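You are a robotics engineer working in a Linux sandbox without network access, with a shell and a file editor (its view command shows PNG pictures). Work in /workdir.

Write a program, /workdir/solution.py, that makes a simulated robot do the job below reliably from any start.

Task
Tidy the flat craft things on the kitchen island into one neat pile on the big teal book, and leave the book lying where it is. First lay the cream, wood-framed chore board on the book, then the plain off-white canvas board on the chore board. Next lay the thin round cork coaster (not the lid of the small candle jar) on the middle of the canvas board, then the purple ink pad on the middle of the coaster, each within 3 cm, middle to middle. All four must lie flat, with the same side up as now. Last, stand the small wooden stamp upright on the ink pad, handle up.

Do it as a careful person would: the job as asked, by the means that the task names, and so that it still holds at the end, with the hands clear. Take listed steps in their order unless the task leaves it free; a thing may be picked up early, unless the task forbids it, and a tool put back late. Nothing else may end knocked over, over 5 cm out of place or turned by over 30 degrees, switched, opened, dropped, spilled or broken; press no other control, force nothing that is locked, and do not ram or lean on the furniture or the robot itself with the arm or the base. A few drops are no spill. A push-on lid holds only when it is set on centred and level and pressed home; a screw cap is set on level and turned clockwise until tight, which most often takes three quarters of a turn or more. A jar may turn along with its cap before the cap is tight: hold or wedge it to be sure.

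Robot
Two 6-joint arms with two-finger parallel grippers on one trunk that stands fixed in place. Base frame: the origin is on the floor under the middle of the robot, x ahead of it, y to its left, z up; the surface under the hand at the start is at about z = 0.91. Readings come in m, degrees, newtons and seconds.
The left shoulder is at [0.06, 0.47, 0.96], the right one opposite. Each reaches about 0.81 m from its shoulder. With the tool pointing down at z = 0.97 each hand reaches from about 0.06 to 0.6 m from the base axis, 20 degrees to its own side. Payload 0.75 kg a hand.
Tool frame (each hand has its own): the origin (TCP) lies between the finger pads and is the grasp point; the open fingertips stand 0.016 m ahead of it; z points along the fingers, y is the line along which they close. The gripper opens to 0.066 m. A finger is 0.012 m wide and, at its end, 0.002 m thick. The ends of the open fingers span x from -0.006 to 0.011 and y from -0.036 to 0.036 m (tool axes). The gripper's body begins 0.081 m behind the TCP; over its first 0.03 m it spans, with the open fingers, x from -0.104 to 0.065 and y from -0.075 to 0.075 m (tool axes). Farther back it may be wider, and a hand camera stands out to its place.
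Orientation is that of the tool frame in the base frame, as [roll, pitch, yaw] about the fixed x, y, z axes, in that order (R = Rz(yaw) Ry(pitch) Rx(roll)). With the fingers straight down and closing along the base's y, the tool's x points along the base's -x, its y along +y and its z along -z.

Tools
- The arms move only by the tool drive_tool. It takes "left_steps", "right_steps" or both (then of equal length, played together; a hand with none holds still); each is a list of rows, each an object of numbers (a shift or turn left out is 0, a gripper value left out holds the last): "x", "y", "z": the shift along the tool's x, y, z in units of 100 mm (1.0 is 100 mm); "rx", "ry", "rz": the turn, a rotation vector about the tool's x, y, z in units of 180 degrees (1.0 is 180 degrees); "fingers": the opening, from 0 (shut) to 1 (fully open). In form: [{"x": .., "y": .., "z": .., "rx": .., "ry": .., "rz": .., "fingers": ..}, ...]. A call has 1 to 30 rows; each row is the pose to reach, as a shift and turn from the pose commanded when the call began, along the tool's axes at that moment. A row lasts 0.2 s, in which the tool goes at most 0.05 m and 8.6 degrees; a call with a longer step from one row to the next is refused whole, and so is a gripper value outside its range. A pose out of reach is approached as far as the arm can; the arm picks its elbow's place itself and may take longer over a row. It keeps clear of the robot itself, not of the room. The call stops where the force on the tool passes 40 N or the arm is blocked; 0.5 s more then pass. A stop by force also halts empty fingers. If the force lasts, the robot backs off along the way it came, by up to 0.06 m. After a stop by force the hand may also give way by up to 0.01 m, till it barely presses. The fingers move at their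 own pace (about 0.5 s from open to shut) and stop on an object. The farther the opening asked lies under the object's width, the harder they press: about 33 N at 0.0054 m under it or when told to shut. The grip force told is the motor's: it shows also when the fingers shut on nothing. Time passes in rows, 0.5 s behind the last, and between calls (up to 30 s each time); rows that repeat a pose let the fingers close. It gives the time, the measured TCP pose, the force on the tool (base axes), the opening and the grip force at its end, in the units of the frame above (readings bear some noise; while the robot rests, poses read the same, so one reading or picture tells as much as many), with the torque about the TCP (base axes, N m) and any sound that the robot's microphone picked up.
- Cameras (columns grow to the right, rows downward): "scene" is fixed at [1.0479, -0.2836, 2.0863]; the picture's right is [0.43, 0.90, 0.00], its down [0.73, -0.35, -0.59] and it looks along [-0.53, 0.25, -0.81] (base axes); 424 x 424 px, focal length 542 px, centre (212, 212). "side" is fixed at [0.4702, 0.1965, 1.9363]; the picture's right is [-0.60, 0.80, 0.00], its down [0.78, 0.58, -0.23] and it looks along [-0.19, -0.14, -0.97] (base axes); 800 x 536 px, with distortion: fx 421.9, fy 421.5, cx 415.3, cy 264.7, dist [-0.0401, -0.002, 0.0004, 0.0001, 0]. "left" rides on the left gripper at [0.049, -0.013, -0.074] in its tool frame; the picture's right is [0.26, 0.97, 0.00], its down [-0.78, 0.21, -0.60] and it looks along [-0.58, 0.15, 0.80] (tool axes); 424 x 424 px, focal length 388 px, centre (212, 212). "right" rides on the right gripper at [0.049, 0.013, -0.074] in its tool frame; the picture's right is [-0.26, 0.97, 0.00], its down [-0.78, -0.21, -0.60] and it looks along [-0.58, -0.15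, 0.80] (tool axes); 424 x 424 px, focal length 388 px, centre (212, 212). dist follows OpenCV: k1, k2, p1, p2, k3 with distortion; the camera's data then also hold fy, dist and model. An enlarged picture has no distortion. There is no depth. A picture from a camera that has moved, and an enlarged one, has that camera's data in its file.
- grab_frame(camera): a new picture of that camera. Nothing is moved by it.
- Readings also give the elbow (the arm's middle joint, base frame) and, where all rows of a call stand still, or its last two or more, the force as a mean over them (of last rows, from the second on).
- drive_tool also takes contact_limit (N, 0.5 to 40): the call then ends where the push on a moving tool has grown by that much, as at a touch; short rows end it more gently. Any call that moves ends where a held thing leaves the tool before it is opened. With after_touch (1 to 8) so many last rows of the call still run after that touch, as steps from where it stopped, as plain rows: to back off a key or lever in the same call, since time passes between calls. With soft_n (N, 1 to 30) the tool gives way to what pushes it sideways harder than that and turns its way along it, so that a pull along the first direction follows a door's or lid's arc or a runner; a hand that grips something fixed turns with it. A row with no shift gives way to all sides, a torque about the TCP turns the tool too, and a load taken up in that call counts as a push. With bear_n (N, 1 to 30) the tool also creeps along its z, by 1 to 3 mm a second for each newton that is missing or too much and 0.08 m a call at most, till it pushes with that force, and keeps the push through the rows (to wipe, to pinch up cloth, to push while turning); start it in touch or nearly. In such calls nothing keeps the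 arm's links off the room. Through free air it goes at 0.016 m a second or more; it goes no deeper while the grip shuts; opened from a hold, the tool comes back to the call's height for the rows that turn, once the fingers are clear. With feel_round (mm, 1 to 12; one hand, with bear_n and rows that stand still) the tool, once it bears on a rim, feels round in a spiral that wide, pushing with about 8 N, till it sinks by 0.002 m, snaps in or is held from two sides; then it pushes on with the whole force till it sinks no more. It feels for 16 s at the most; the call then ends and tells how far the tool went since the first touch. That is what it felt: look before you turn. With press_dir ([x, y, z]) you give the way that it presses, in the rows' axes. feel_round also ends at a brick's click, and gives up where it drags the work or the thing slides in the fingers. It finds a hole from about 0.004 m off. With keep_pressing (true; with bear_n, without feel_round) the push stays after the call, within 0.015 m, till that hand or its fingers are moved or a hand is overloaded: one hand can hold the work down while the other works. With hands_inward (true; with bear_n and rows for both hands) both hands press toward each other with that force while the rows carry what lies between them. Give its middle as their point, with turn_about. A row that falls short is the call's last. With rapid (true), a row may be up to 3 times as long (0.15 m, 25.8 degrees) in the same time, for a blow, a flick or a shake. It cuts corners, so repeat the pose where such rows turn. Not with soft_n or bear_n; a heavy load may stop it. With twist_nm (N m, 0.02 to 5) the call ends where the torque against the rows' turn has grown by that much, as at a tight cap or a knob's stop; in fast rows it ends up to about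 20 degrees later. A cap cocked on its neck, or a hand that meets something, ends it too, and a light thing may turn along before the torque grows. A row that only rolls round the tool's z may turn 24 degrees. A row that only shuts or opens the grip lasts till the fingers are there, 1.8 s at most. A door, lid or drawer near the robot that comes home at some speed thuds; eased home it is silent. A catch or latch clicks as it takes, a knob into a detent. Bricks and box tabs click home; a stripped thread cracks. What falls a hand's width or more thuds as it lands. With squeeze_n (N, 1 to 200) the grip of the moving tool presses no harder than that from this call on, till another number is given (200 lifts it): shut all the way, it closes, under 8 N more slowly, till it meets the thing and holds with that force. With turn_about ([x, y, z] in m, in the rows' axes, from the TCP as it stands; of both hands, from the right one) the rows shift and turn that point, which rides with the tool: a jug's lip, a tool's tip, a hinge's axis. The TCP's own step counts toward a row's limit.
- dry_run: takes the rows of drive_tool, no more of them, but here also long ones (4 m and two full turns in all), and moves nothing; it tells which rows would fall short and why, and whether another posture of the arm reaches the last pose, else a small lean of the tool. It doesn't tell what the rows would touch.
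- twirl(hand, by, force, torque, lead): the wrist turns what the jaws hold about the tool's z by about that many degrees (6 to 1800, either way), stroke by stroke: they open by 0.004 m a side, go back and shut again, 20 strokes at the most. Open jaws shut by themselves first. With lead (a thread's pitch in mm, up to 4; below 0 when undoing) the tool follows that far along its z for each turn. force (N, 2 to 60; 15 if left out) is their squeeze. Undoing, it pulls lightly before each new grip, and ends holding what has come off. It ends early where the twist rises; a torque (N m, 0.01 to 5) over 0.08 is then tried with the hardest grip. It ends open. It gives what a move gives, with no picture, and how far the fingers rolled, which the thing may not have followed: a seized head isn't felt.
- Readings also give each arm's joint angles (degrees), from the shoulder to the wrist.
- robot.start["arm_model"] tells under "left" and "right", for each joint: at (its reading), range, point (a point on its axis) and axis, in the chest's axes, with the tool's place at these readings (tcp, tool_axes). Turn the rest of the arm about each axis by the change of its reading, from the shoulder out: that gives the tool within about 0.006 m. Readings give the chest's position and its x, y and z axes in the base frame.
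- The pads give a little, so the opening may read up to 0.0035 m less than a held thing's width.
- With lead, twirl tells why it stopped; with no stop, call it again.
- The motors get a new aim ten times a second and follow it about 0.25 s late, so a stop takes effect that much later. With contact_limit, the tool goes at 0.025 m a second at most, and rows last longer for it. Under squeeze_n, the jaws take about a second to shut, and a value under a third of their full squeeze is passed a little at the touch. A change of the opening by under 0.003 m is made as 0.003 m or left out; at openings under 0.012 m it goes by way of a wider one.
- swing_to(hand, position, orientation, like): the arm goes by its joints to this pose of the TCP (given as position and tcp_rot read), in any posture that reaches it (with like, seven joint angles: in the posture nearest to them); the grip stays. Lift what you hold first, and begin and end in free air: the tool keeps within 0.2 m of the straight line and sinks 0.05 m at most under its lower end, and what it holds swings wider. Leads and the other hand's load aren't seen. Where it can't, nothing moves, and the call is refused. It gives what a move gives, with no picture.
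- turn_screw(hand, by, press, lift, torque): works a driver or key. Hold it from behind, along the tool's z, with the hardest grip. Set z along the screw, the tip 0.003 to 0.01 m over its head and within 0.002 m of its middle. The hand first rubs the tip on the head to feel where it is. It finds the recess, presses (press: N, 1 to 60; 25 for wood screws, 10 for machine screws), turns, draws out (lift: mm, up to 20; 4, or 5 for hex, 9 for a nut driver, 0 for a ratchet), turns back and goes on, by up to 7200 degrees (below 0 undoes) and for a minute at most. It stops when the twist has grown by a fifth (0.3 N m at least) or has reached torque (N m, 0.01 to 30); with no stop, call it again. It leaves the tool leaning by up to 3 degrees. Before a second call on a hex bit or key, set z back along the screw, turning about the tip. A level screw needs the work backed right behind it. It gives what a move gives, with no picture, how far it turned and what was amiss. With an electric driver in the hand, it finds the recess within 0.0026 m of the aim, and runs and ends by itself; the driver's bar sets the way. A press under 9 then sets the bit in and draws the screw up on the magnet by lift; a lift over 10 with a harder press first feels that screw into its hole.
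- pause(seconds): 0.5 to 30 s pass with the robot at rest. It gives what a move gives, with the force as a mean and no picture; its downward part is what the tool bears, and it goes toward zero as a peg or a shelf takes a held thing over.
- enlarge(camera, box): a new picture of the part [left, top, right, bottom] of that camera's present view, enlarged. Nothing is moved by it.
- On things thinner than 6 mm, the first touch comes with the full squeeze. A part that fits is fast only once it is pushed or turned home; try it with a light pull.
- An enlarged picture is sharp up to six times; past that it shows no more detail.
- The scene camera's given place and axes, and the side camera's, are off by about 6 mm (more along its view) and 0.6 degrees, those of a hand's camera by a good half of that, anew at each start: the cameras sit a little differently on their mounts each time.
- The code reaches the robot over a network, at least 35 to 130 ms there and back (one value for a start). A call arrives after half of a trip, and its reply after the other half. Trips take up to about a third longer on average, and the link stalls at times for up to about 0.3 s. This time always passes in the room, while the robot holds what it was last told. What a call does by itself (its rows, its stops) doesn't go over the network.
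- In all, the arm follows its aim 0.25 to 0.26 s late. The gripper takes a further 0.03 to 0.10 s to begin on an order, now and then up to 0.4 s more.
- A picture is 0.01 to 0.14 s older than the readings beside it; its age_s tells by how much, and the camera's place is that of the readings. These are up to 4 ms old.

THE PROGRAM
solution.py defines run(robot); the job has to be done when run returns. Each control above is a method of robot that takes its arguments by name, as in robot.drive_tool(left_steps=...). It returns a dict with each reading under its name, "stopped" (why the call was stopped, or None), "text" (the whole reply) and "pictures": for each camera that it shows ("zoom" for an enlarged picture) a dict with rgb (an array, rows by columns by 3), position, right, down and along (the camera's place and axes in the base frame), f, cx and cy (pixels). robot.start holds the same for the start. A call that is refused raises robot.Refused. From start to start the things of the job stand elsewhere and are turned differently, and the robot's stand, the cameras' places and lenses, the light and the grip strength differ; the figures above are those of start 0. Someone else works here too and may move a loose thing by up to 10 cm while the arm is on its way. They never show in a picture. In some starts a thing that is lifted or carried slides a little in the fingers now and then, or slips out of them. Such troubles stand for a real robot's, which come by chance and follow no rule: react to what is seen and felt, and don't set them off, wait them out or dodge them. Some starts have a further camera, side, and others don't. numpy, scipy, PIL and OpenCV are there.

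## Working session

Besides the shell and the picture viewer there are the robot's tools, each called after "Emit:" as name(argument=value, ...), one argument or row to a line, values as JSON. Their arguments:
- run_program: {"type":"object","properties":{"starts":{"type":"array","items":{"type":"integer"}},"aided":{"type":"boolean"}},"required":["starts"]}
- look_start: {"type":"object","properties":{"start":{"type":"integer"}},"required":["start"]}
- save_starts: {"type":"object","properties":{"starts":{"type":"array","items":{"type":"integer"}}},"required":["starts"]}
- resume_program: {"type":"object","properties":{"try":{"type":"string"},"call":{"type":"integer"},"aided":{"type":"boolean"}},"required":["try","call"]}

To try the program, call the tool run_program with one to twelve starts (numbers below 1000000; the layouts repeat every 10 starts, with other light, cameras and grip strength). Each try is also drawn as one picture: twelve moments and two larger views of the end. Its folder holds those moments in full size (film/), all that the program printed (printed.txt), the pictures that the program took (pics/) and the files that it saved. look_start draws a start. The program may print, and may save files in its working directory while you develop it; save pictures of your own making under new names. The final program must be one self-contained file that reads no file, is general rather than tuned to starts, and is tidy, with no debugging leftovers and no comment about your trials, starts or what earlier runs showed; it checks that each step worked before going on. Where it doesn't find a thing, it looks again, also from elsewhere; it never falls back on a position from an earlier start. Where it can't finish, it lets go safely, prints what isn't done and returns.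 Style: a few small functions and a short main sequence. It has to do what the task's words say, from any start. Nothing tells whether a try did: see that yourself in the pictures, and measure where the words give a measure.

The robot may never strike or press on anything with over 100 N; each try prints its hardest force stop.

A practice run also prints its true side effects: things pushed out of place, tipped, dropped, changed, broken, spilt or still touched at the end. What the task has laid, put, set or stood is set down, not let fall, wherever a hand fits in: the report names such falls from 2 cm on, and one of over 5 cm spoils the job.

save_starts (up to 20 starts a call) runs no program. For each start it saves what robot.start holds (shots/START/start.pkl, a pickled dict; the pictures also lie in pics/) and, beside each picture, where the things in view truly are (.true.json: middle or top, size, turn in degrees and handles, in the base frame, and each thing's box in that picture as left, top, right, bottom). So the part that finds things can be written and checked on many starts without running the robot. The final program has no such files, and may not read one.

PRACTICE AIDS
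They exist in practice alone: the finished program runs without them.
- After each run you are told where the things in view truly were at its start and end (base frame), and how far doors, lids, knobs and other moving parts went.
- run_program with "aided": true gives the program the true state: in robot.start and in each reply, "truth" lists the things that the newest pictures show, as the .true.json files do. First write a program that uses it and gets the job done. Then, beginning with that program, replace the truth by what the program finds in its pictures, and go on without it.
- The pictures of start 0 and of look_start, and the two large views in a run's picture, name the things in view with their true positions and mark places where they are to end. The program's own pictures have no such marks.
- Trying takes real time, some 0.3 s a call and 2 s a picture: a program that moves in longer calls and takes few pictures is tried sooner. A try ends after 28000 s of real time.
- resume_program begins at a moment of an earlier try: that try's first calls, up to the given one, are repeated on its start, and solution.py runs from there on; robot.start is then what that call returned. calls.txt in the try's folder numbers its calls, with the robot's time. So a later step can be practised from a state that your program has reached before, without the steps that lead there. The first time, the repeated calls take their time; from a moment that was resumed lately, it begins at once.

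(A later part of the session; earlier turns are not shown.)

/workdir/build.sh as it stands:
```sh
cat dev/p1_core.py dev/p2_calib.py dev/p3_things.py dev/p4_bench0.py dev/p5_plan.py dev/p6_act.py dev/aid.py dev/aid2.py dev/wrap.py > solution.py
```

```bash
cd /workdir; ls; ls dev; wc -l dev/*.py; cat dev/build.sh; cat dev/p1_core.py
```

```text
build.sh
dev
pics
runs
shots
solution.py
start0
aid.py
aid2.py
ba.py
camerr.py
common.py
exp1.py
exp2.py
exp2b.py
exp3.py
exp3b.py
exp4.py
exp5.py
jl.py
lagfit.py
lagfit2.py
lib.py
lib0.py
loc.py
mkcache.py
mkmatch.py
o.png
o1.py
old
p1_core.py
p2_calib.py
p3_things.py
p4_see.py
p4b_bench.py
p5_plan.py
p6_act.py
replay.txt
scenes0.png
scenes10.png
sheet.py
show.py
summ.py
t_cal.py
t_glob.py
t_plan.py
t_see.py
wrap.py
    7 dev/aid.py
   34 dev/aid2.py
   42 dev/ba.py
   31 dev/camerr.py
   27 dev/common.py
   19 dev/exp1.py
   44 dev/exp2.py
    9 dev/exp2b.py
    9 dev/exp3.py
   43 dev/exp3b.py
   15 dev/exp4.py
   24 dev/exp5.py
   22 dev/jl.py
   21 dev/lagfit.py
   23 dev/lagfit2.py
   11 dev/lib.py
   85 dev/lib0.py
   59 dev/loc.py
   13 dev/mkcache.py
   10 dev/mkmatch.py
    8 dev/o1.py
  321 dev/p1_core.py
   68 dev/p2_calib.py
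  116 dev/p3_things.py
  100 dev/p4_see.py
  108 dev/p4b_bench.py
  253 dev/p5_plan.py
  119 dev/p6_act.py
    8 dev/sheet.py
   12 dev/show.py
   15 dev/summ.py
   20 dev/t_cal.py
   18 dev/t_glob.py
   16 dev/t_plan.py
   30 dev/t_see.py
   45 dev/wrap.py
 1805 total
import heapq
import itertools
import math
from collections import Counter
from contextlib import suppress
from functools import partial

import cv2
import numpy as np
from scipy.optimize import least_squares, linprog
from scipy.spatial.transform import Rotation

TOP = 0.91              # height of the island's top
SAFE = 1.05             # a hand above this height passes over all that stands on it
TIP = 0.016             # from the TCP to the fingertips
FINGER = 0.011          # from there to their lower corner
OPEN = 0.066            # the gripper's widest opening
UP = np.array([0.0, 0.0, 1.0])


class Trouble(Exception):
    """A step could not be done as planned."""


# ---------------------------------------------------------------- geometry

def rot_y(a):
    c, s = math.cos(a), math.sin(a)
    return np.array([[c, 0, s], [0, 1, 0], [-s, 0, c]])


def rot_z(a):
    c, s = math.cos(a), math.sin(a)
    return np.array([[c, -s, 0], [s, c, 0], [0, 0, 1]])


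def turn(vector):
    return cv2.Rodrigues(np.array(vector, float))[0]


def turn_of(matrix):
    return Rotation.from_matrix(matrix).as_rotvec()


def pose(position, axes=np.eye(3)):
    out = np.eye(4)
    out[:3, :3], out[:3, 3] = axes, position
    return out


def shifted(frame, by):
    return pose(frame[:3, 3] + by, frame[:3, :3])


def nudged(frame, change):
    """The frame turned about its own origin by change[:3] and shifted by change[3:]."""
    return pose(frame[:3, 3] + change[3:], turn(change[:3]) @ frame[:3, :3])


def apply(frame, points):
    return np.asarray(points) @ frame[:3, :3].T + frame[:3, 3]


def wrap(angle, period=2 * math.pi):
    return (angle + period / 2) % period - period / 2


def heading(angle):
    return np.array([math.cos(angle), math.sin(angle), 0.0])


def tool_axes(yaw, dip, roll=0.0):
    """Fingers along yaw and dip below the level; at roll 0 they close along a level line."""
    return rot_z(yaw) @ rot_y(math.pi / 2 + dip) @ rot_z(roll)


def tip_pose(point, axes):
    """The tool's pose that puts the middle of the fingertips at the point."""
    return pose(point - TIP * axes[:, 2], axes)


def line(start, end, step=0.025):
    """Evenly spaced poses after start, up to and including end."""
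    shift, twist = end[:3, 3] - start[:3, 3], turn_of(end[:3, :3] @ start[:3, :3].T)
    count = max(1, math.ceil(np.linalg.norm(shift) / step), math.ceil(np.linalg.norm(twist) / (4 * step)))
    return [nudged(start, np.r_[twist, shift] * k / count) for k in range(1, count + 1)]


def route(poses, step=0.025):
    return [p for a, b in zip(poses, poses[1:]) for p in line(a, b, step)]


# ---------------------------------------------------------------- arms

def hand_hull(opening):
    """Points all over the hand and wrist, but for the fingers' ends, in the tool frame."""
    half = opening / 2
    blocks = [((-0.012, 0.02), (half, half + 0.016), (-0.02, -0.02)),         # fingers
              ((-0.018, 0.03), (half, half + 0.024), (-0.04, -0.04)),
              ((-0.022, 0.038), (half, half + 0.034), (-0.075, -0.06)),
              ((-0.03, 0.025), (0, 0.075), (-0.12, -0.081)),                  # rail
              ((-0.112, -0.05), (0, 0.025), (-0.135, -0.078)),                # cameras
              ((0.045, 0.065), (0, 0.025), (-0.092, -0.07)),
              ((-0.04, 0.04), (0, 0.04), (-0.24, -0.15))]                     # wrist
    side = np.array([point for block in blocks for point in itertools.product(
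        *(np.linspace(low, high, 1 + math.ceil((high - low) / 0.022)) for low, high in block))])
    return np.r_[side, side * [1, -1, 1]]


class Arm:
    """One arm, steered by the true pose of its tool despite joint offsets, sag and friction."""

    JOINTS = [0, 1, 3, 4, 5, 6]
    UPPER, FORE, HAND = np.array([0.06, 0.0, 0.3]), 0.3, 0.2
    SAG = np.radians([0, 3.0, 1.0, 3.5, 2.6, 0])                # per metre of the hand's lever
    FRICTION = np.radians([0.22, 0.5, 0.58, 0.3, 0.35, 0.24])
    HULL = np.r_[hand_hull(OPEN), [(0, -OPEN / 2, TIP), (0, OPEN / 2, TIP)]]

    def __init__(self, robot, side):
        model = robot.start["arm_model"][side]
        self.robot, self.side = robot, side
        self.inward = -1 if side == "left" else 1
        self.mirror = np.array([self.inward, 1, 1, self.inward, 1, self.inward])
        self.shoulder = np.add(model["point"][1], robot.start["chest position"])
        self.limits = np.radians(model["range"])[self.JOINTS]
        self.offset = np.zeros(6)           # true joint angles less the read ones
        self.mount = np.eye(4)              # the hand camera's true pose in its given one
        self.read(robot.start)
        self.forget_aim()

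    def forward(self, q):
        a = q * self.mirror
        upper = rot_z(a[0]) @ rot_y(a[1])
        fore = upper @ rot_y(a[2])
        axes = fore @ rot_z(a[3]) @ rot_y(a[4]) @ rot_z(a[5])
        return pose(self.shoulder + upper @ self.UPPER + self.FORE * fore[:, 2] + self.HAND * axes[:, 2], axes)

    def postures(self, frame):
        """The joint angles, with the wrist bent either way, that truly reach this pose."""
        x, y, z = frame[:3, 3] - self.HAND * frame[:3, 2] - self.shoulder
        upper, span = math.hypot(*self.UPPER), math.hypot(x, y, z)
        bend = (span ** 2 - upper ** 2 - self.FORE ** 2) / (2 * upper * self.FORE)
        if abs(bend) > 0.95:
            return []
        bend, crook = math.acos(bend), math.atan2(self.UPPER[0], self.UPPER[2])
        lean = math.acos(z / span) - math.atan2(self.FORE * math.sin(bend), upper + self.FORE * math.cos(bend))
        waist = math.atan2(y, x)
        w = (rot_z(waist) @ rot_y(lean + bend)).T @ frame[:3, :3]
        a = np.array([waist, lean - crook, bend + crook,
                      math.atan2(w[1, 2], w[0, 2]), math.acos(np.clip(w[2, 2], -1, 1)), math.atan2(w[2, 1], -w[2, 0])])
        flipped = a * [1, 1, 1, 1, -1, 1] + [0, 0, 0, math.pi, 0, math.pi]
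        both = [wrap(b * self.mirror - self.offset) for b in (a, flipped)]
        return [q for q in both if np.all((q > self.limits[:, 0] + 0.05) & (q < self.limits[:, 1] - 0.05))]

    def track(self, poses, q):
        """The joint angles along the poses, starting near q; None where the arm can't follow."""
        out = []
        for frame in poses:
            near = [p for p in self.postures(frame) if np.abs(p - q).max() < 0.6]
            if not near:
                return None
            q = near[0]
            out.append(q)
        return out

    def true_pose(self, q):
        return self.forward(q + self.offset)

    @property
    def tool(self):
        return self.true_pose(self.q)

    def slack(self, q):
        """How far gravity keeps each joint from its aim, and how much farther friction can."""
        heights = np.array([apply(self.forward(p), (0, 0, -0.1))[2] for p in (q, *(q + 0.01 * np.eye(6)))])
        lever = (heights[0] - heights[1:]) / 0.01
        return self.SAG * lever, self.FRICTION + self.SAG * np.abs(lever) * [0, 0.33, 0, 0, 0, 0]

    def aim_for(self, goal):
        """The command that brings the joints from the last goal to this one."""
        sag, friction = self.slack(goal)
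        self.drag = np.clip(self.drag + 4 * (goal - self.goal), -friction, friction)
        self.goal = goal
        return goal - sag + self.drag

    def forget_aim(self):
        self.goal, self.drag = self.q, np.zeros(6)
        self.aim = self.aim_for(self.q)

    def read(self, reply):
        self.q = np.radians(reply[self.side + "_joint angles"])[self.JOINTS]
        self.width = reply[self.side + "_grip_width"]

    def drive(self, aims, opening=None):
        """Command these joint angles one after the other; opening is one width, or a first and a last."""
        frames = route([self.forward(q) for q in (self.aim, *aims)], 0.036)
        openings = np.linspace(*opening, len(frames)) if np.ndim(opening) else [opening] * len(frames)
        base = self.forward(self.aim)
        for first in range(0, len(frames), 30):
            part = frames[first:first + 30]
            steps = [tool_row(base, frame, width) for frame, width in zip(part, openings[first:])]
            reply = self.robot.drive_tool(**{self.side + "_steps": steps})
            self.read(reply)
            if reply["stopped"]:
                self.forget_aim()
                raise Trouble(f"the {self.side} arm was stopped: {reply['stopped']}")
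            base = part[-1]
        self.aim = aims[-1]

    def move(self, *poses, step=0.025, opening=None):
        """Take the tool through the poses along straight lines."""
        goals = self.track(route([self.true_pose(self.goal), *poses], step), self.goal)
        if goals is None:
            raise Trouble(f"the {self.side} arm can't follow its path")
        self.drive([self.aim_for(goal) for goal in goals], opening)

    def settle(self, within=0.0015, tries=4):
        """Work off what friction and sag have left of the last move."""
        for _ in range(tries):
            if np.linalg.norm((self.tool - self.true_pose(self.goal))[:3, 3]) < within:
                return
            (sag, friction), miss = self.slack(self.goal), self.goal - self.q
            way, off = np.sign(miss), np.abs(miss) > 0.0015
            drag = way * np.maximum(way * (self.aim + sag - self.q), 0.7 * friction)
            self.drag = np.where(off, drag, self.drag)
            self.drive([np.where(off, self.goal - sag + drag, self.aim)] * 2)

    def grip(self, opening):
        self.drive([self.aim] * 2, opening)

    def lowest(self, q):
        return apply(self.true_pose(q), self.HULL)[:, 2].min()

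    def raised(self, q, height):
        """The joint angles with the shoulder leant back until the whole hand is above that height."""
        while self.lowest(q) < height and q[1] > self.limits[1, 0] + 0.2:
            q = q - [0, 0.02, 0, 0, 0, 0]
        return q

    def lean(self, q, opening=None):
        """Turn the shoulder alone, to these joint angles."""
        if abs(q[1] - self.goal[1]) > 0.001 or opening is not None:
            self.drive([self.aim_for(p) for p in np.linspace(self.goal, q, 2 + int(abs(q[1] - self.goal[1]) / 0.05))[1:]], opening)

    def swing(self, q):
        """Go to these joint angles by the joints, in stages where that is refused."""
        before = self.goal, self.drag
        aim = self.aim_for(q)
        frame = self.forward(aim)
        try:
            self.read(self.robot.swing_to(
                hand=self.side, position=frame[:3, 3].tolist(), like=np.insert(np.degrees(aim), 2, 0).tolist(),
                orientation=Rotation.from_matrix(frame[:3, :3]).as_euler("xyz", degrees=True).tolist()))
            self.aim = aim
        except self.robot.Refused as refusal:
            self.goal, self.drag = before
            if np.abs(q - self.goal).max() < 0.4:
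                raise Trouble(f"the {self.side} arm can't swing there: {refusal}") from refusal
            self.swing((q + self.goal) / 2)
            self.swing(q)

    def travel(self, q, opening=None):
        """Go to these joint angles, passing over everything on the island."""
        if np.abs(q - self.goal).max() > 0.001:
            for height in np.arange(SAFE + 0.005, SAFE + 0.3, 0.02):
                start, end = self.raised(self.goal, height), self.raised(q, height)
                if min(map(self.lowest, np.linspace(start, end, 15))) > SAFE:
                    break
            self.lean(start)
            self.swing(end)
        self.lean(q, opening)

    def park(self):
        """Go up and aside, out of the cameras' and the other arm's way."""
        self.travel(self.postures(pose([0.25, -0.5 * self.inward, 1.17], tool_axes(0, math.pi / 2)))[0])


def tool_row(base, frame, opening):
    step = np.linalg.inv(base) @ frame
    row = dict(zip(("x", "y", "z", "rx", "ry", "rz"), np.r_[step[:3, 3] * 10, turn_of(step[:3, :3]) / math.pi].tolist()))
    return row if opening is None else dict(row, fingers=float(opening / OPEN))


# ---------------------------------------------------------------- cameras

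class View:
    """A picture and the pose of the camera that took it."""

    def __init__(self, picture, mount=np.eye(4), granite=None):
        axes = Rotation.from_matrix(np.array([picture[k] for k in ("right", "down", "along")]).T).as_matrix()
        self.given = pose(picture["position"], axes)
        self.frame = self.given @ mount
        self.rgb, self.focal, self.granite = picture["rgb"], picture["f"], granite
        self.centre = np.array([picture["cx"], picture["cy"]])

    def project(self, points, frame=None):
        frame = self.frame if frame is None else frame
        local = (points - frame[:3, 3]) @ frame[:3, :3]
        return self.focal * local[..., :2] / np.maximum(local[..., 2:], 1e-3) + self.centre

    def ground(self, pixels, height, frame=None):
        """Where the rays through the pixels meet the level at this height."""
        frame = self.frame if frame is None else frame
        rays = np.c_[(pixels - self.centre) / self.focal, np.ones(len(pixels))] @ frame[:3, :3].T
        return frame[:3, 3] + rays * (height - frame[2, 3]) / rays[:, 2:]

    def sample(self, image, points):
        """What an image of this view shows at a grid of points; 0 outside the picture."""
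        pixels = np.clip(self.project(points) - 0.5, -9, 2000).astype(np.float32)
        return cv2.remap(image.astype(np.float32), pixels, None, cv2.INTER_LINEAR)

    def tints(self):
        """For each pixel, how much more red than blue and how much more purple than green it is."""
        red, green, blue = np.log(cv2.GaussianBlur(self.rgb.astype(np.float32), (0, 0), 0.8) + 3).transpose(2, 0, 1)
        return np.dstack([red - blue, red + blue - 2 * green])


def level_grid(low, high, height, cell):
    xs, ys = (np.arange(a, b, cell) for a, b in zip(low, high))
    return np.stack(np.broadcast_arrays(xs[:, None], ys[None, :], height), axis=-1)
cat: dev/build.sh: No such file or directory
```

```bash
cd /workdir; cat dev/p2_calib.py dev/p3_things.py
```

```text
# ---------------------------------------------------------------- calibration

def speckles(view, things=()):
    """Features of the granite pattern as seen from above: their places and descriptors."""
    cell = 0.001
    grid = level_grid((0.24, -0.45), (0.9, 0.5), TOP, cell)
    grey = view.sample(view.rgb.mean(-1), grid)
    pattern = cv2.GaussianBlur(grey, (0, 0), 1.2) / (cv2.GaussianBlur(grey, (0, 0), 10) + 10)
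    usable = np.uint8((grey > 0) & (np.linalg.norm(grid - view.frame[:3, 3], axis=-1) < 3 * (view.frame[2, 3] - TOP)))
    for thing in things:
        cv2.fillConvexPoly(usable, np.int32((thing.outline(0.015) - grid[0, 0])[:, 1::-1] / cell), 0)
    image = np.clip(350 * pattern - 200, 0, 255).astype(np.uint8)
    keys, descriptors = cv2.SIFT_create(contrastThreshold=0.02).detectAndCompute(image, cv2.erode(usable, np.ones((17, 17))))
    if not keys:
        return np.zeros((0, 3)), np.zeros((0, 128), np.float32)
    return grid[0, 0] + np.array([(key.pt[1] * cell, key.pt[0] * cell, 0) for key in keys]), descriptors


def chart_speckles(views, middles, things):
    """The speckles of the bare granite, each from the view whose middle is nearest."""
    parts = []
    for k, view in enumerate(views):
        places, descriptors = speckles(view, things)
        own = np.linalg.norm(places[:, None] - middles, axis=-1).argmin(axis=1) == k
        parts.append((places[own], descriptors[own]))
    return [np.concatenate(each) for each in zip(*parts)]


def match_speckles(view, chart):
    """Pairs of a place in the chart and the pixel of the view that shows it."""
    (places, descriptors), (seen, described) = chart, speckles(view)
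    if min(len(seen), len(places)) < 20:
        return None
    near = (np.linalg.norm(seen[:, None, :2] - places[None, :, :2], axis=-1) < 0.09).astype(np.uint8)
    pairs = np.array([(m[0].queryIdx, m[0].trainIdx) for m in cv2.BFMatcher().knnMatch(described, descriptors, 2, mask=near)
                      if len(m) == 2 and m[0].distance < 0.8 * m[1].distance])
    if len(pairs) < 20:
        return None
    places, pixels = places[pairs[:, 1]], view.project(seen[pairs[:, 0]])
    good = cv2.findHomography(places[:, :2] * 1000, pixels, cv2.RANSAC, 2.0)[1].ravel() > 0
    if good.sum() < 20:
        return None
    keep = np.flatnonzero(good)[np.linspace(0, good.sum() - 1, min(80, good.sum())).astype(int)]
    return places[keep], pixels[keep]


def calibrate(scene, arms, sightings):
    """Fit joint offsets and camera mounts so that all cameras agree on the granite pattern.

    Returns the scene camera's correction; scene is the view whose given pose made the chart."""
    camera_spread = np.array([0.006, 0.006, 0.006, 0.004, 0.004, 0.007])
    spread = np.r_[camera_spread, np.tile(np.r_[0.02, 0.01, 0.01, 0.05, 0.05, 0.05, 0.7 * camera_spread], len(arms))]
    part = {arm: slice(6 + 12 * k, 18 + 12 * k) for k, arm in enumerate(arms)}

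    def misses(x):
        x, out = x * spread, [x]
        for arm, q, view, places, pixels in sightings:
            offset, mount = np.split(x[part[arm]], 2)
            camera = arm.forward(q + offset) @ np.linalg.inv(arm.forward(q)) @ view.given @ nudged(np.eye(4), mount)
            points = scene.ground(scene.project(places, scene.given), TOP, scene.given @ nudged(np.eye(4), x[:6]))
            out.append(0.2 * (view.project(points, camera) - pixels).ravel())
        return np.concatenate(out)

    x = least_squares(misses, np.zeros(len(spread))).x * spread
    for arm in arms:
        arm.offset, arm.mount = x[part[arm]][:6], nudged(np.eye(4), x[part[arm]][6:])
    return nudged(np.eye(4), x[:6])

# ---------------------------------------------------------------- things

SIZES = {                       # length, width and height
    "book": (0.27, 0.17, 0.028),
    "chore board": (0.2, 0.14, 0.006),
    "canvas board": (0.21, 0.148, 0.004),
    "coaster": (0.096, 0.096, 0.006),
    "ink pad": (0.08, 0.056, 0.012),
    "stamp": (0.044, 0.024, 0.058),
    "candle": (0.067, 0.067, 0.068),
}
PILE = ["book", "chore board", "canvas board", "coaster", "ink pad", "stamp"]
KNOB = 0.0105                   # radius of the ball on the stamp's handle


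class Thing:
    """A box or a disc; its frame sits in its middle, with x along its length."""

    def __init__(self, name, frame, size=None):
        self.name, self.frame = name, frame
        self.half = np.array(SIZES[name] if size is None else size) / 2
        self.round = name in ("coaster", "candle")
        self.rank = PILE.index(name) if name in PILE else -1

    def at(self, frame):
        return Thing(self.name, frame, 2 * self.half)

    @property
    def centre(self):
        return self.frame[:3, 3]

    @property
    def yaw(self):
        return math.atan2(self.frame[1, 0], self.frame[0, 0])

    @property
    def tilt(self):
        return math.acos(min(1, self.frame[2, 2]))

    @property
    def top(self):
        return self.centre[2] + self.half[2]

    def rim(self, per_side=12):
        """Points round the top face and their outward normals, in the thing's own frame."""
        if self.round:
            normals = np.array([heading(a) for a in np.linspace(0, 2 * math.pi, 4 * per_side, endpoint=False)])
            return (normals + UP) * self.half, normals
        normals = np.repeat([heading(k * math.pi / 2) for k in range(4)], per_side, axis=0)
        along = np.cross(UP, normals) * np.tile(np.linspace(-1, 1, per_side), 4)[:, None]
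        return (normals + along + UP) * self.half, normals

    def parts(self):
        """Points round each of the convex parts by which the thing is known; of the candle, that is its lid."""
        rim = self.rim()[0]
        if self.name != "stamp":
            coloured = 0.02 if self.name == "candle" else 2 * self.half[2]
            return [apply(self.frame, np.r_[rim, rim - coloured * UP])]
        ring = np.array([heading(a) for a in np.linspace(0, 2 * math.pi, 16)])
        foot, ball = -self.half[2] * UP, (self.half[2] - KNOB) * UP
        block = np.concatenate([rim * (1, 1, 0) + foot + z * UP for z in (0, 0.014)])
        neck = np.concatenate([0.0055 * ring + end for end in (foot, ball)])
        knob = np.concatenate([ball + KNOB * (math.cos(a) * ring + math.sin(a) * UP) for a in np.linspace(-1.5, 1.5, 9)])
        return [apply(self.frame, part) for part in (block, neck, knob)]

    def outline(self, margin=0.0):
        return apply(self.frame, self.rim()[0] * (self.half + [margin, margin, 0]) / self.half)

    def radius(self, yaw):
        """How far it is from the middle to the rim in this direction."""
        if self.round:
            return self.half[0]
        return 1 / np.max(np.abs(heading(yaw - self.yaw)) / self.half)

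    def distances(self, points, axes=3):
        """How far the points are outside the thing, or with axes=2 outside its footprint."""
        local = np.abs((points - self.centre) @ self.frame[:3, :3])
        if self.round:
            local[..., :2] = np.hypot(local[..., :1], local[..., 1:2])
        return (local - self.half)[..., :axes].max(-1)

    def run(self, point, direction):
        """How far it is from a point in the footprint to the rim, going in this direction."""
        return 0.001 * np.sum(self.distances(point + np.outer(np.arange(0, 0.3, 0.001), direction), 2) < 0)

    def gap(self, other):
        """The room between two things as seen from above."""
        return min(self.distances(other.outline(), 2).min(), other.distances(self.outline(), 2).min())

    def covers(self, other):
        return self.rank > other.rank and self.top > other.top and other.distances(self.centre, 2) < 0

    def lying(self, place, below=()):
        """The thing as it comes to lie at this place, on the island and on the things below."""
        level = rot_z(self.yaw)
        under = np.concatenate([self.rim()[0] * (k, k, 0) for k in np.linspace(0, 1, 12)]) @ level.T
        heights = np.full(len(under), TOP)
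        for thing in below:
            heights = np.maximum(heights, thing.top * (thing.distances(under + (*place[:2], thing.top), 2) < 0))
        height, slope = heights[0], np.zeros(2)
        if height < heights.max():
            # It rests on the plane over all these heights that is lowest at its middle.
            plane = linprog([1, 0, 0], -np.c_[np.ones(len(under)), under[:, :2]], -heights, bounds=(None, None)).x
            height, slope = plane[0], np.arctan(plane[1:])
        return self.at(pose([*place[:2], height + self.half[2]], turn([slope[1], -slope[0], 0]) @ level))


def supports(thing, others):
    """Those of the others that come below the thing in the pile."""
    return [other for other in others if 0 <= other.rank < thing.rank]


def apart(a, b):
    """The level distance between two points."""
    return math.dist(a[:2], b[:2])
```

```bash
cd /workdir; cat dev/p4_see.py dev/p4b_bench.py
```

```text
# ---------------------------------------------------------------- finding things

TINTS = {                       # lowest and highest tints of a thing's rim, against the granite's, and their blur
    "book": ((-1.6, -1.5), (-0.35, -0.35), 0.1),
    "chore board": ((0.15, -0.25), (0.75, 0.15), 0.06),
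    "canvas board": ((-0.25, -0.04), (-0.055, 0.1), 0.025),
    "coaster": ((0.26, -0.25), (0.9, 0.15), 0.08),
    "ink pad": ((-1.0, 0.35), (-0.05, 1.9), 0.08),
    "stamp": ((0.21, -0.22), (0.8, 0.15), 0.06),
    "candle": ((0.3, -0.25), (1.0, 0.2), 0.08),
}
WOODEN = {"chore board", "coaster", "stamp", "candle"}


def ramp(values, low, high):
    return np.clip((values - low) / (high - low), 0, 1)


def granite_tint(views):
    """The most common tint on the island in these views of one camera."""
    grid = level_grid((0.33, -0.35), (0.8, 0.35), TOP, 0.005)
    tints = np.concatenate([view.sample(view.tints(), grid).reshape(-1, 2) for view in views])
    return np.median(tints[tints[:, 0] != 0], axis=0)


def front_edge(views):
    """The x at which the dark gap before the robot gives way to the island."""
    grid = level_grid((0.18, -0.38), (0.42, 0.3), TOP, 0.001)
    steps = 0
    for view in views:
        red = view.sample(view.rgb[..., 0] + 1.0, grid)
        rise = (red[2:] - red[:-2]) * (view.sample(np.ones(view.rgb.shape[:2]), grid)[:-2] == 1)
        steps += rise.sum(axis=1)
    return grid[1 + steps.argmax(), 0, 0]


def likeness(view, thing, others):
    """For each pixel, 1 if it has the colour of the thing's rim, -1 if not, and 0 where there is no telling."""
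    tints, (low, high, soft) = view.tints() - view.granite, TINTS[thing.name]
    like = ramp(np.minimum(tints - low, high - tints).min(-1), -soft, soft)
    light = cv2.GaussianBlur(view.rgb.max(-1).astype(np.float32), (0, 0), 0.8)
    colourful = np.maximum(tints[..., 0] + 0.1, np.abs(tints[..., 1]))
    known = np.maximum(ramp(light / np.percentile(light, 90), 0.5, 0.7), ramp(colourful, 0.25, 0.35))
    clear = np.ones(light.shape, np.uint8)
    for other in sorted(others, key=lambda other: other.top):
        misleads = other.covers(thing) or {other.name, thing.name} <= WOODEN
        corners = np.r_[other.outline(0.004), other.outline(0.004) - 2 * other.half[2] * UP]
        cv2.fillConvexPoly(clear, cv2.convexHull(np.int32(view.project(corners))), int(not misleads))
    return clear * known * (2 * like - 1)


def shadow(view, thing, grid):
    """Which cells of a level grid the thing covers as the camera sees it."""
    mask, cell = np.zeros(grid.shape[:2], np.uint8), grid[1, 0, 0] - grid[0, 0, 0]
    for part in thing.parts():
        cells = (view.ground(view.project(part), grid[0, 0, 2]) - grid[0, 0])[:, 1::-1] / cell
        cv2.fillConvexPoly(mask, cv2.convexHull(np.int32(np.clip(16 * cells, -1e5, 1e5))), 1, shift=4)
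    return mask.astype(np.float32)


def match(view, image, guess, reach, turns, cell):
    """The best fit of the thing's outline to the image, within reach of the guess and over these turns.

    Its score is the lower of those of the bands just inside and just outside the outline."""
    steps = math.ceil(reach / cell)
    span = np.linalg.norm(guess.half) * (2 if guess.name == "stamp" else 1) + (8 + steps) * cell
    grid = level_grid(guess.centre[:2] - span, guess.centre[:2] + span, guess.centre[2], cell)
    shifts = (np.indices((2 * steps + 1,) * 2) - steps) * cell
    seen, doubt, fits = view.sample(image, grid), 0.06 * ramp(np.hypot(*shifts), 0.003, 0.03), []
    for angle in [0] if guess.round else np.radians(turns):
        turned = nudged(guess.frame, np.r_[angle * UP, 0, 0, 0])
        mask = shadow(view, guess.at(turned), grid[steps:-steps, steps:-steps])
        stencil = cv2.GaussianBlur(mask, (0, 0), 1) - cv2.GaussianBlur(mask, (0, 0), 3)
        inside, outside = (cv2.matchTemplate(seen, band / (np.abs(band).sum() + 1e-6), cv2.TM_CCORR)
                           for band in (np.maximum(stencil, 0), np.minimum(stencil, 0)))
        _, merit, _, (column, row) = cv2.minMaxLoc(inside + np.minimum(outside, 3 * inside) - doubt)
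        fits.append((merit, min(inside[row, column], outside[row, column]), shifted(turned, [*shifts[:, row, column], 0])))
    _, score, frame = max(fits, key=lambda fit: fit[0])
    return score, guess.at(frame)


def locate(view, guess, others, reach=0.11, turn_by=90, held=False):
    """How well the view shows the thing near the guess, and where. A held thing keeps its height and tilt."""
    image, thing = likeness(view, guess, others), guess
    for reach, turns, cell in ((reach, range(-turn_by, turn_by + 1, 6), 0.003), (0.012, range(-6, 7, 3), 0.002)):
        score, thing = match(view, image, thing, reach, turns, cell)
        thing = thing if held else rested(view, thing, supports(thing, others))
    return score, match(view, image, thing, 0.006, range(-3, 4), 0.001)[1]


def rested(view, thing, below):
    """The thing slid along the line of sight to where it rests on the island or on the things below."""
    pixel = view.project(thing.centre[None])
    heights = {TOP, *(support.top for support in below)}
    for height in sorted(heights, reverse=True):
        lying = thing.lying(view.ground(pixel, height + thing.half[2])[0], below)
        if lying.centre[2] - thing.half[2] > height - 0.001:
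            break
    return thing.lying(view.ground(pixel, lying.centre[2])[0], below)


class Bench:
    """The robot at the island and what it has seen there."""

    TILES = np.array([(0.45, 0.22, TOP), (0.45, -0.2, TOP), (0.68, 0.15, TOP)])     # middles of the enlarged pictures
    LOOKOUTS = [((0.5, 0.22, 1.08), (-20, 80, 0)), ((0.42, 0.3, 1.1), (-60, 85, 50)),
                ((0.38, 0.25, 1.12), (0, 40, 90)), ((0.48, 0.1, 1.12), (-50, 45, 80))]      # of the left hand
    SURE, LIKELY = 0.25, 0.12       # scores of a thing seen in full, and of one partly hidden by a hand

    def __init__(self, robot):
        self.robot = robot
        self.arms = [Arm(robot, side) for side in ("left", "right")]
        self.mount = np.eye(4)      # the scene camera's true pose in its given one
        self.granite, self.things, self.edge = {}, {}, None

    def others(self, name):
        return [thing for thing in self.things.values() if thing.name != name]

    def obstacles(self, name):
        return [Thing("island", pose([self.edge + 0.5, 0, TOP - 0.3]), (1, 2, 0.6)),
                Thing("robot's plate", pose([0, 0, 0.735]), (0.37, 1.2, 0.2)), *self.others(name)]

    def park(self):
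        for arm in self.arms:
            arm.park()

    def zoom(self, point, radius):
        """An enlarged picture of what the scene camera sees round a point."""
        scene = View(self.robot.start["pictures"]["scene"], self.mount)
        size = np.array(scene.rgb.shape[1::-1])
        half = min(size.min() / 2, radius * scene.focal / np.linalg.norm(point - scene.frame[:3, 3]))
        middle = np.clip(scene.project(point), half, size - half)
        reply = self.robot.enlarge(camera="scene", box=np.r_[middle - half, middle + half].tolist())
        return View(reply["pictures"]["zoom"], self.mount, self.granite.get("scene"))

    def close_up(self, thing):
        return self.zoom(thing.centre, np.linalg.norm(thing.half) + 0.09)

    def hand_view(self, arm):
        view = View(self.robot.grab_frame(camera=arm.side)["pictures"][arm.side], arm.mount, self.granite.get(arm.side))
        view.frame = arm.tool @ np.linalg.inv(arm.forward(arm.q)) @ view.frame
        return view

    def lookouts(self, arm):
        """Take the hand round over the island, with a view from each stop."""
        for (x, y, z), (yaw, dip, roll) in self.LOOKOUTS:
            side = -arm.inward
            frame = pose([x, side * y, z], tool_axes(*np.radians([side * yaw, dip, side * roll])))
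            arm.travel(min(arm.postures(frame), key=lambda q: np.abs(q - arm.q).sum()))
            arm.read(self.robot.pause(seconds=0.5))
            yield self.hand_view(arm)
        arm.park()

    def survey(self):
        """Find the things, calibrate the arms and cameras on the granite, and find the island's front edge."""
        self.park()
        tiles = [self.zoom(point, 0.24) for point in self.TILES]
        self.granite["scene"] = granite_tint(tiles)
        for name in SIZES:
            self.search(name, tiles)
        chart, sightings = chart_speckles(tiles, self.TILES, self.things.values()), []
        for arm in self.arms:
            views = [(view, arm.q) for view in self.lookouts(arm)]
            self.granite[arm.side] = granite_tint([view for view, _ in views])
            found = [(arm, q, view, *pairs) for view, q in views if (pairs := match_speckles(view, chart))]
            if len(found) < 2:
                raise Trouble(f"the {arm.side} hand's camera can't make out the island")
            sightings += found
        self.mount = calibrate(tiles[0], self.arms, sightings)
        self.edge = front_edge([self.zoom(point, 0.24) for point in self.TILES[:2]])

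    def check(self, guess):
        """Look closely for a thing near the guess, and keep its place if it is there."""
        score, thing = locate(self.close_up(guess), guess, self.others(guess.name))
        seen_note('check', score, thing)
        if score > self.SURE:
            self.things[thing.name] = thing
        return score > self.SURE

    def search(self, name, views):
        """Look for a thing all over these views, and closely at the likeliest places."""
        anywhere, fits = Thing(name, np.eye(4)).lying((0.5, 0.03)), []
        for view in views:
            view.granite = view.granite if view.granite is not None else self.granite["scene"]
            fits.append(locate(view, anywhere, self.others(name), reach=0.45))
        fits = sorted((fit for fit in fits if fit[0] > self.LIKELY), key=lambda fit: -fit[0])
        return any(self.check(thing) for _, thing in fits)

    def find(self, name):
        """With the arms parked, look where the thing was, then all over the island, then with the hands' cameras."""
        if name in self.things and self.check(self.things[name]):
            return
        if name in self.things and any(other.covers(self.things[name]) for other in self.others(name)):
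            return
        if self.search(name, [self.zoom(point, 0.24) for point in self.TILES]) or name not in PILE:
            return
        if not any(self.search(name, list(self.lookouts(arm))) for arm in self.arms):
            self.things.pop(name, None)

    def glance(self, guess, arm=None, held=False):
        """Where a thing is with a hand at it, as that hand's camera sees it if an arm is given, else the scene camera."""
        for camera in [partial(self.hand_view, arm)] * bool(arm) + [partial(self.close_up, guess)]:
            score, thing = locate(camera(), guess, self.others(guess.name), turn_by=18, held=held)
            seen_note('glance ' + camera.func.__name__, score, thing)
            if score > self.LIKELY:
                return thing
        return guess
```

```bash
cd /workdir; cat dev/p5_plan.py
```

```text
# ---------------------------------------------------------------- planning

def is_clear(arm, poses, obstacles, opening):
    """Whether the hand keeps off the obstacles and the arm's own foot at all these poses."""
    hull = hand_hull(opening)
    points = np.concatenate([apply(frame, hull) for frame in poses])
    if np.linalg.norm(points[:, :2] - arm.shoulder[:2], axis=1).min() < 0.13:
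        return False
    return all(thing.distances(points).min() > 0.006 for thing in obstacles)


def first_posture(arm, poses):
    """Joint angles at the first pose from which the arm follows all the others smoothly."""
    if not all(arm.postures(frame) for frame in poses):
        return None
    for q in sorted(arm.postures(poses[0]), key=lambda q: abs(q[3])):
        track = arm.track(route(poses), q)
        if track is not None and min(abs(p[4]) for p in track) > 0.2:
            return q
    return None


def stations(thing, place, supports):
    """The thing at short steps on its straight way to a place."""
    count = 1 + math.ceil(apart(thing.centre, place) / 0.012)
    return [thing.lying(point, supports) for point in np.linspace(thing.centre[:2], place[:2], count)]


def has_room(thing, places, obstacles):
    """Whether the thing can slide through the places without coming any too near the others."""
    legs = zip([thing.centre, *places], places)
    way = [thing.at(pose([*point, thing.centre[2]], rot_z(thing.yaw))) for a, b in legs for point in np.linspace(a[:2], b[:2], 20)]
    for other in obstacles:
        if other.top > thing.centre[2]:
            gaps = [each.gap(other) for each in way]
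            if min(gaps) < min(0.012, gaps[0] - 0.002):
                return False
    return True


class Slide:
    """A way to slide a thing straight to a place."""

    def __init__(self, arm, thing, place, supports):
        self.arm, self.thing, self.place, self.supports = arm, thing, place, supports
        self.forward = heading(math.atan2(place[1] - thing.centre[1], place[0] - thing.centre[0]))

    def tool_on(self, thing, shift=0):
        return tip_pose(thing.centre + self.touch + shift, self.axes)

    def works(self, obstacles):
        way = stations(self.thing, self.place, self.supports)
        poses = [self.tool_on(self.thing, self.off + 0.02 * UP), *map(self.tool_on, way), self.tool_on(way[-1], self.off + 0.02 * UP)]
        self.start = first_posture(self.arm, poses)
        return self.start is not None and is_clear(self.arm, poses, obstacles, self.opening)


class Push(Slide):
    """Two fingertips against the thing's rim, one on each side of its line of travel."""

    def __init__(self, arm, thing, place, supports, flip, dip):
        super().__init__(arm, thing, place, supports)
        aside = 0.02 * np.cross(UP, self.forward)
        a, b = (side - thing.run(thing.centre + side, -self.forward) * self.forward for side in (aside, -aside))
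        inward = np.cross(a - b, UP) / np.linalg.norm(a - b)
        self.axes = tool_axes(math.atan2(inward[1], inward[0]) + flip, dip)
        self.opening, self.off = min(OPEN, np.linalg.norm(a - b)), 0.004 * UP - 0.012 * self.forward
        # The tips brush the island, but keep just clear of a layer of the pile.
        height = -0.001 if thing.centre[2] - thing.half[2] < TOP + 0.01 else 0.002
        self.touch = (a + b) / 2 - 0.008 * inward + (height + FINGER * math.cos(dip) - thing.half[2]) * UP


class Drag(Slide):
    """The shut fingers pressed on the thing's top."""

    opening, off = 0.0, 0.011 * UP

    def __init__(self, arm, thing, place, supports, yaw, dip):
        super().__init__(arm, thing, place, supports)
        self.axes = tool_axes(yaw, dip)
        self.touch = np.array([0.3 * thing.half[1], 0, thing.half[2] + FINGER * math.cos(dip) - 0.007])


class Carry:
    """A way to take a thing, turn it by twist and set its middle down at the goal."""

    def __init__(self, arm, thing, goal, yaw, dip, twist):
        self.arm, self.thing, self.goal = arm, thing, goal
        self.yaw, self.dip, self.twist = yaw, dip, twist

    def tool_for(self, centre, twist, clearance):
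        """The tool's pose that holds the thing over a point, its lowest edge so high above where it lands."""
        frame, level = (pose(np.zeros(3), tool_axes(self.yaw + twist, dip, self.roll)) for dip in (self.dip, self.level))
        rim = self.thing.rim()[0]
        hanging = apply(frame @ self.held, rim)
        lowest = hanging[:, 2].argmin()
        lying = centre + (level @ self.held)[:3, :3] @ rim[lowest]
        return shifted(frame, lying - hanging[lowest] + clearance * UP)

    def path(self):
        """The poses from just above where the thing lies to just above the goal."""
        start = np.r_[self.thing.centre[:2], max(self.goal[2], self.thing.centre[2])]
        return [self.tool_for(start + (self.goal - start) * k, self.twist * k, self.clearance) for k in np.linspace(0, 1, 7)]

    def works(self, obstacles):
        if not self.arm.postures(self.approach[-1]):
            return False
        path, release = self.path(), self.release()
        self.start = first_posture(self.arm, [*self.approach, *path, *release])
        stages = (self.approach, self.opening), ([self.approach[-1], *path, release[0]], self.loose), (release[1:], OPEN)
        if self.start is None or not all(is_clear(self.arm, [poses[0], *route(poses)], obstacles, width) for poses, width in stages):
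            return False
        underside = self.thing.rim()[0] * [1, 1, -1]
        swept = np.concatenate([apply(frame @ self.held, underside) for frame in route(path)])
        return all(thing.distances(swept).min() > 0.008 for thing in obstacles)


class Pinch(Carry):
    """Taking a flat thing by the faces of its overhang, and letting it slide off the lower finger."""

    GRIP_DIP, RELEASE_DIP = math.radians(12), math.radians(55)
    opening, loose, clearance, level = 0.03, 0.013, 0.016, 0.0

    def __init__(self, arm, thing, goal, yaw, dip, twist, depth):
        super().__init__(arm, thing, goal, yaw, dip, twist)
        self.roll = -arm.inward * math.pi / 2
        tip = thing.centre - (thing.radius(yaw) - depth) * heading(yaw)
        grasp = tip_pose(tip, tool_axes(yaw, self.GRIP_DIP, self.roll))
        back = shifted(grasp, -(depth + 0.015) * heading(yaw))
        self.approach = [shifted(back, 0.03 * UP), back, grasp]
        self.held = np.linalg.inv(tip_pose(tip, tool_axes(yaw, 0, self.roll))) @ thing.frame

    def works(self, obstacles):
        short_of_palm = apply(self.held, self.thing.rim()[0])[:, 2].min() > -0.055
        return short_of_palm and super().works(obstacles)

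    def release(self):
        """The poses that land the far edge, tip the open lower finger down and draw it out."""
        ahead = heading(self.yaw + self.twist)
        level = pose(np.zeros(3), tool_axes(self.yaw + self.twist, 0, self.roll))
        level = shifted(level, self.goal - (level @ self.held)[:3, 3])
        lying, tip = self.thing.at(level @ self.held), apply(level, (0, 0, TIP))
        depth = lying.run(tip, -ahead)
        under = tip - depth * (1 - math.cos(self.RELEASE_DIP)) * ahead + (0.002 - lying.half[2]) * UP
        axes = tool_axes(self.yaw + self.twist, self.RELEASE_DIP, self.roll)
        lowered = tip_pose(under + (OPEN / 2 + 0.002) * axes[:, 1] * np.sign(axes[2, 1]), axes)
        drawn = shifted(lowered, -(depth * math.cos(self.RELEASE_DIP) + 0.025) * ahead)
        return [self.tool_for(self.goal, self.twist, 0), lowered, drawn, shifted(drawn, 0.03 * UP - 0.01 * ahead)]


class Grasp(Carry):
    """Taking the ink pad by its long sides or the stamp by its knob."""

    opening, loose, roll = OPEN, OPEN, 0.0

    def __init__(self, arm, thing, goal, yaw, dip, twist, clearance):
        super().__init__(arm, thing, goal, yaw, dip, twist)
        self.level, self.clearance = dip, clearance
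        axes = tool_axes(yaw, dip)
        if thing.name == "stamp":
            grasp = pose(thing.centre + (thing.half[2] - KNOB) * UP - 0.004 * axes[:, 2], axes)
        else:
            grasp = tip_pose(thing.centre + (0.002 + FINGER * math.cos(dip) - thing.half[2]) * UP, axes)
        self.away = -0.025 * axes[:, 2] + 0.015 * UP
        self.approach = [shifted(grasp, self.away), grasp]
        self.held = np.linalg.inv(grasp) @ thing.frame

    def release(self):
        landed = self.tool_for(self.goal, self.twist, 0)
        return [landed, shifted(landed, rot_z(self.twist) @ self.away)]


def twists(thing, book, period):
    """Turns that leave the thing more or less square with the book, and how far askew."""
    if thing.round or thing.name == "stamp":
        return [(0, twist) for twist in np.radians(np.arange(-90, 91, 15))]
    square = wrap(book.yaw - thing.yaw, period)
    return [(abs(off), twist + off) for twist in (square, square - math.copysign(period, square))
            for off in np.radians([0, -10, 10, -25, 25, -45, 45, -70, 70])]


def pinches(bench, thing, goal):
    """Ways to pinch the thing at the island's edge, where it lies or after a drag, with their costs."""
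    book, edge = bench.things["book"], bench.edge
    deep, shallow, inside = (0.022, 0.017, 0.014) if thing.round else (0.032, 0.024, 0.022)
    beside = sum(np.ptp(each.outline()[:, 1]) / 2 for each in (book, thing)) + 0.018
    lane = book.centre[1] + math.copysign(beside, thing.centre[1] - book.centre[1])
    for arm, yaw in itertools.product(bench.arms, np.radians(np.arange(-50, 51, 10))):
        radius, gap = thing.radius(yaw), 0.005 + 0.008 * abs(math.sin(yaw))
        depth = radius - (thing.centre[0] - edge + gap) / math.cos(yaw)
        spots = []
        if depth >= shallow and thing.centre[0] - edge > inside and thing.tilt < 0.05 and abs(thing.centre[1] - lane) < 0.06:
            spots.append((10 * max(0, deep - depth), thing, min(depth, deep)))
        x = edge - gap + (radius - deep) * math.cos(yaw)
        if x - edge > inside + 0.005:
            spots.append((0.6, thing.lying((x, lane), []), deep))
        for (extra, lying, depth), (askew, twist), dip in itertools.product(
                spots, twists(thing, book, math.pi), np.radians([8, 14, 20, 26])):
            cost = extra + 5 * askew + 0.3 * abs(yaw) + 0.15 * abs(twist) + radius * (2 + 15 * math.sin(dip))
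            yield cost + 2 * apart(arm.shoulder, lying.centre), partial(Pinch, arm, lying, goal, yaw, dip, twist, depth)


def grasps(bench, thing, goal):
    """Ways to grasp the thing where it is, or the ink pad also after a drag, with their costs."""
    book, stamp = bench.things["book"], thing.name == "stamp"
    spots = [(0, thing)] if thing.tilt < 0.2 else []
    if not stamp:
        places = itertools.product(bench.edge + np.arange(0.12, 0.4, 0.06), book.centre[1] + np.arange(-0.2, 0.21, 0.05))
        spots += [(3 + 10 * apart(place, thing.centre), thing.lying(place, [])) for place in places]
        spots = [(extra, lying) for extra, lying in spots if lying is thing or lying.gap(book) > 0.05]
    for arm, (extra, lying) in itertools.product(bench.arms, spots):
        outward = math.atan2(*(lying.centre - arm.shoulder)[1::-1])
        yaws = outward + np.radians(np.arange(-45, 46, 15)) if stamp else thing.yaw + np.array([0, math.pi])
        for yaw, dip, (askew, twist), clearance in itertools.product(
                yaws, np.radians(np.arange(15 if stamp else 40, 91, 5)), twists(thing, book, math.pi / 2), (0.016, 0.04)):
            cost = extra + 0.5 * askew + 0.2 * abs(wrap(yaw - outward)) + 0.1 * abs(twist) + abs(dip - 1.1) + 10 * clearance
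            yield cost + apart(arm.shoulder, lying.centre), partial(Grasp, arm, lying, goal, yaw, dip, twist, clearance)


def slides(bench, thing, place):
    """Ways to slide the thing to a place, or to a corner on the way there, with their costs."""
    supports, obstacles = bench.supports(thing.name), bench.obstacles(thing.name)
    routes = [[place], [(thing.centre[0], place[1]), place], [(place[0], thing.centre[1]), place]]
    routes = [places for places in routes if apart(places[0], thing.centre) > 0.004 and has_room(thing, places, obstacles)]
    for arm, places, dip in itertools.product(bench.arms, routes, np.radians([90, 75, 60, 45, 30])):
        outward = math.atan2(*(thing.centre - arm.shoulder)[1::-1])
        cost = len(places) - dip + 2 * apart(arm.shoulder, thing.centre)
        for flip in (math.pi, 0) if thing.tilt < 0.05 else ():
            yield cost, partial(Push, arm, thing, places[0], supports, flip, dip)
        for aside in (0, -0.6, 0.6):
            yield cost + (2 if thing.round else 0.7), partial(Drag, arm, thing, places[0], supports, outward + aside, dip)


def working(ways, obstacles):
    """Those of the ways that work, the cheapest first."""
    return (way for way in (make() for _, make in sorted(ways, key=lambda way: way[0])) if way.works(obstacles))


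def next_move(bench, thing, goal):
    """The Carry that brings the thing to the goal, or the Slide that has to come first."""
    obstacles, flat = bench.obstacles(thing.name), thing.name not in ("ink pad", "stamp")
    if flat and thing.top > goal[2] and thing.tilt < 0.05:
        return next(working(slides(bench, thing, goal), obstacles), None)
    tried = set()
    for carry in working((pinches if flat else grasps)(bench, thing, goal), obstacles):
        if carry.thing is thing:
            return carry
        if tuple(carry.thing.centre) not in tried:
            tried.add(tuple(carry.thing.centre))
            for slide in working(slides(bench, thing, carry.thing.centre), obstacles):
                return slide
    return None
```

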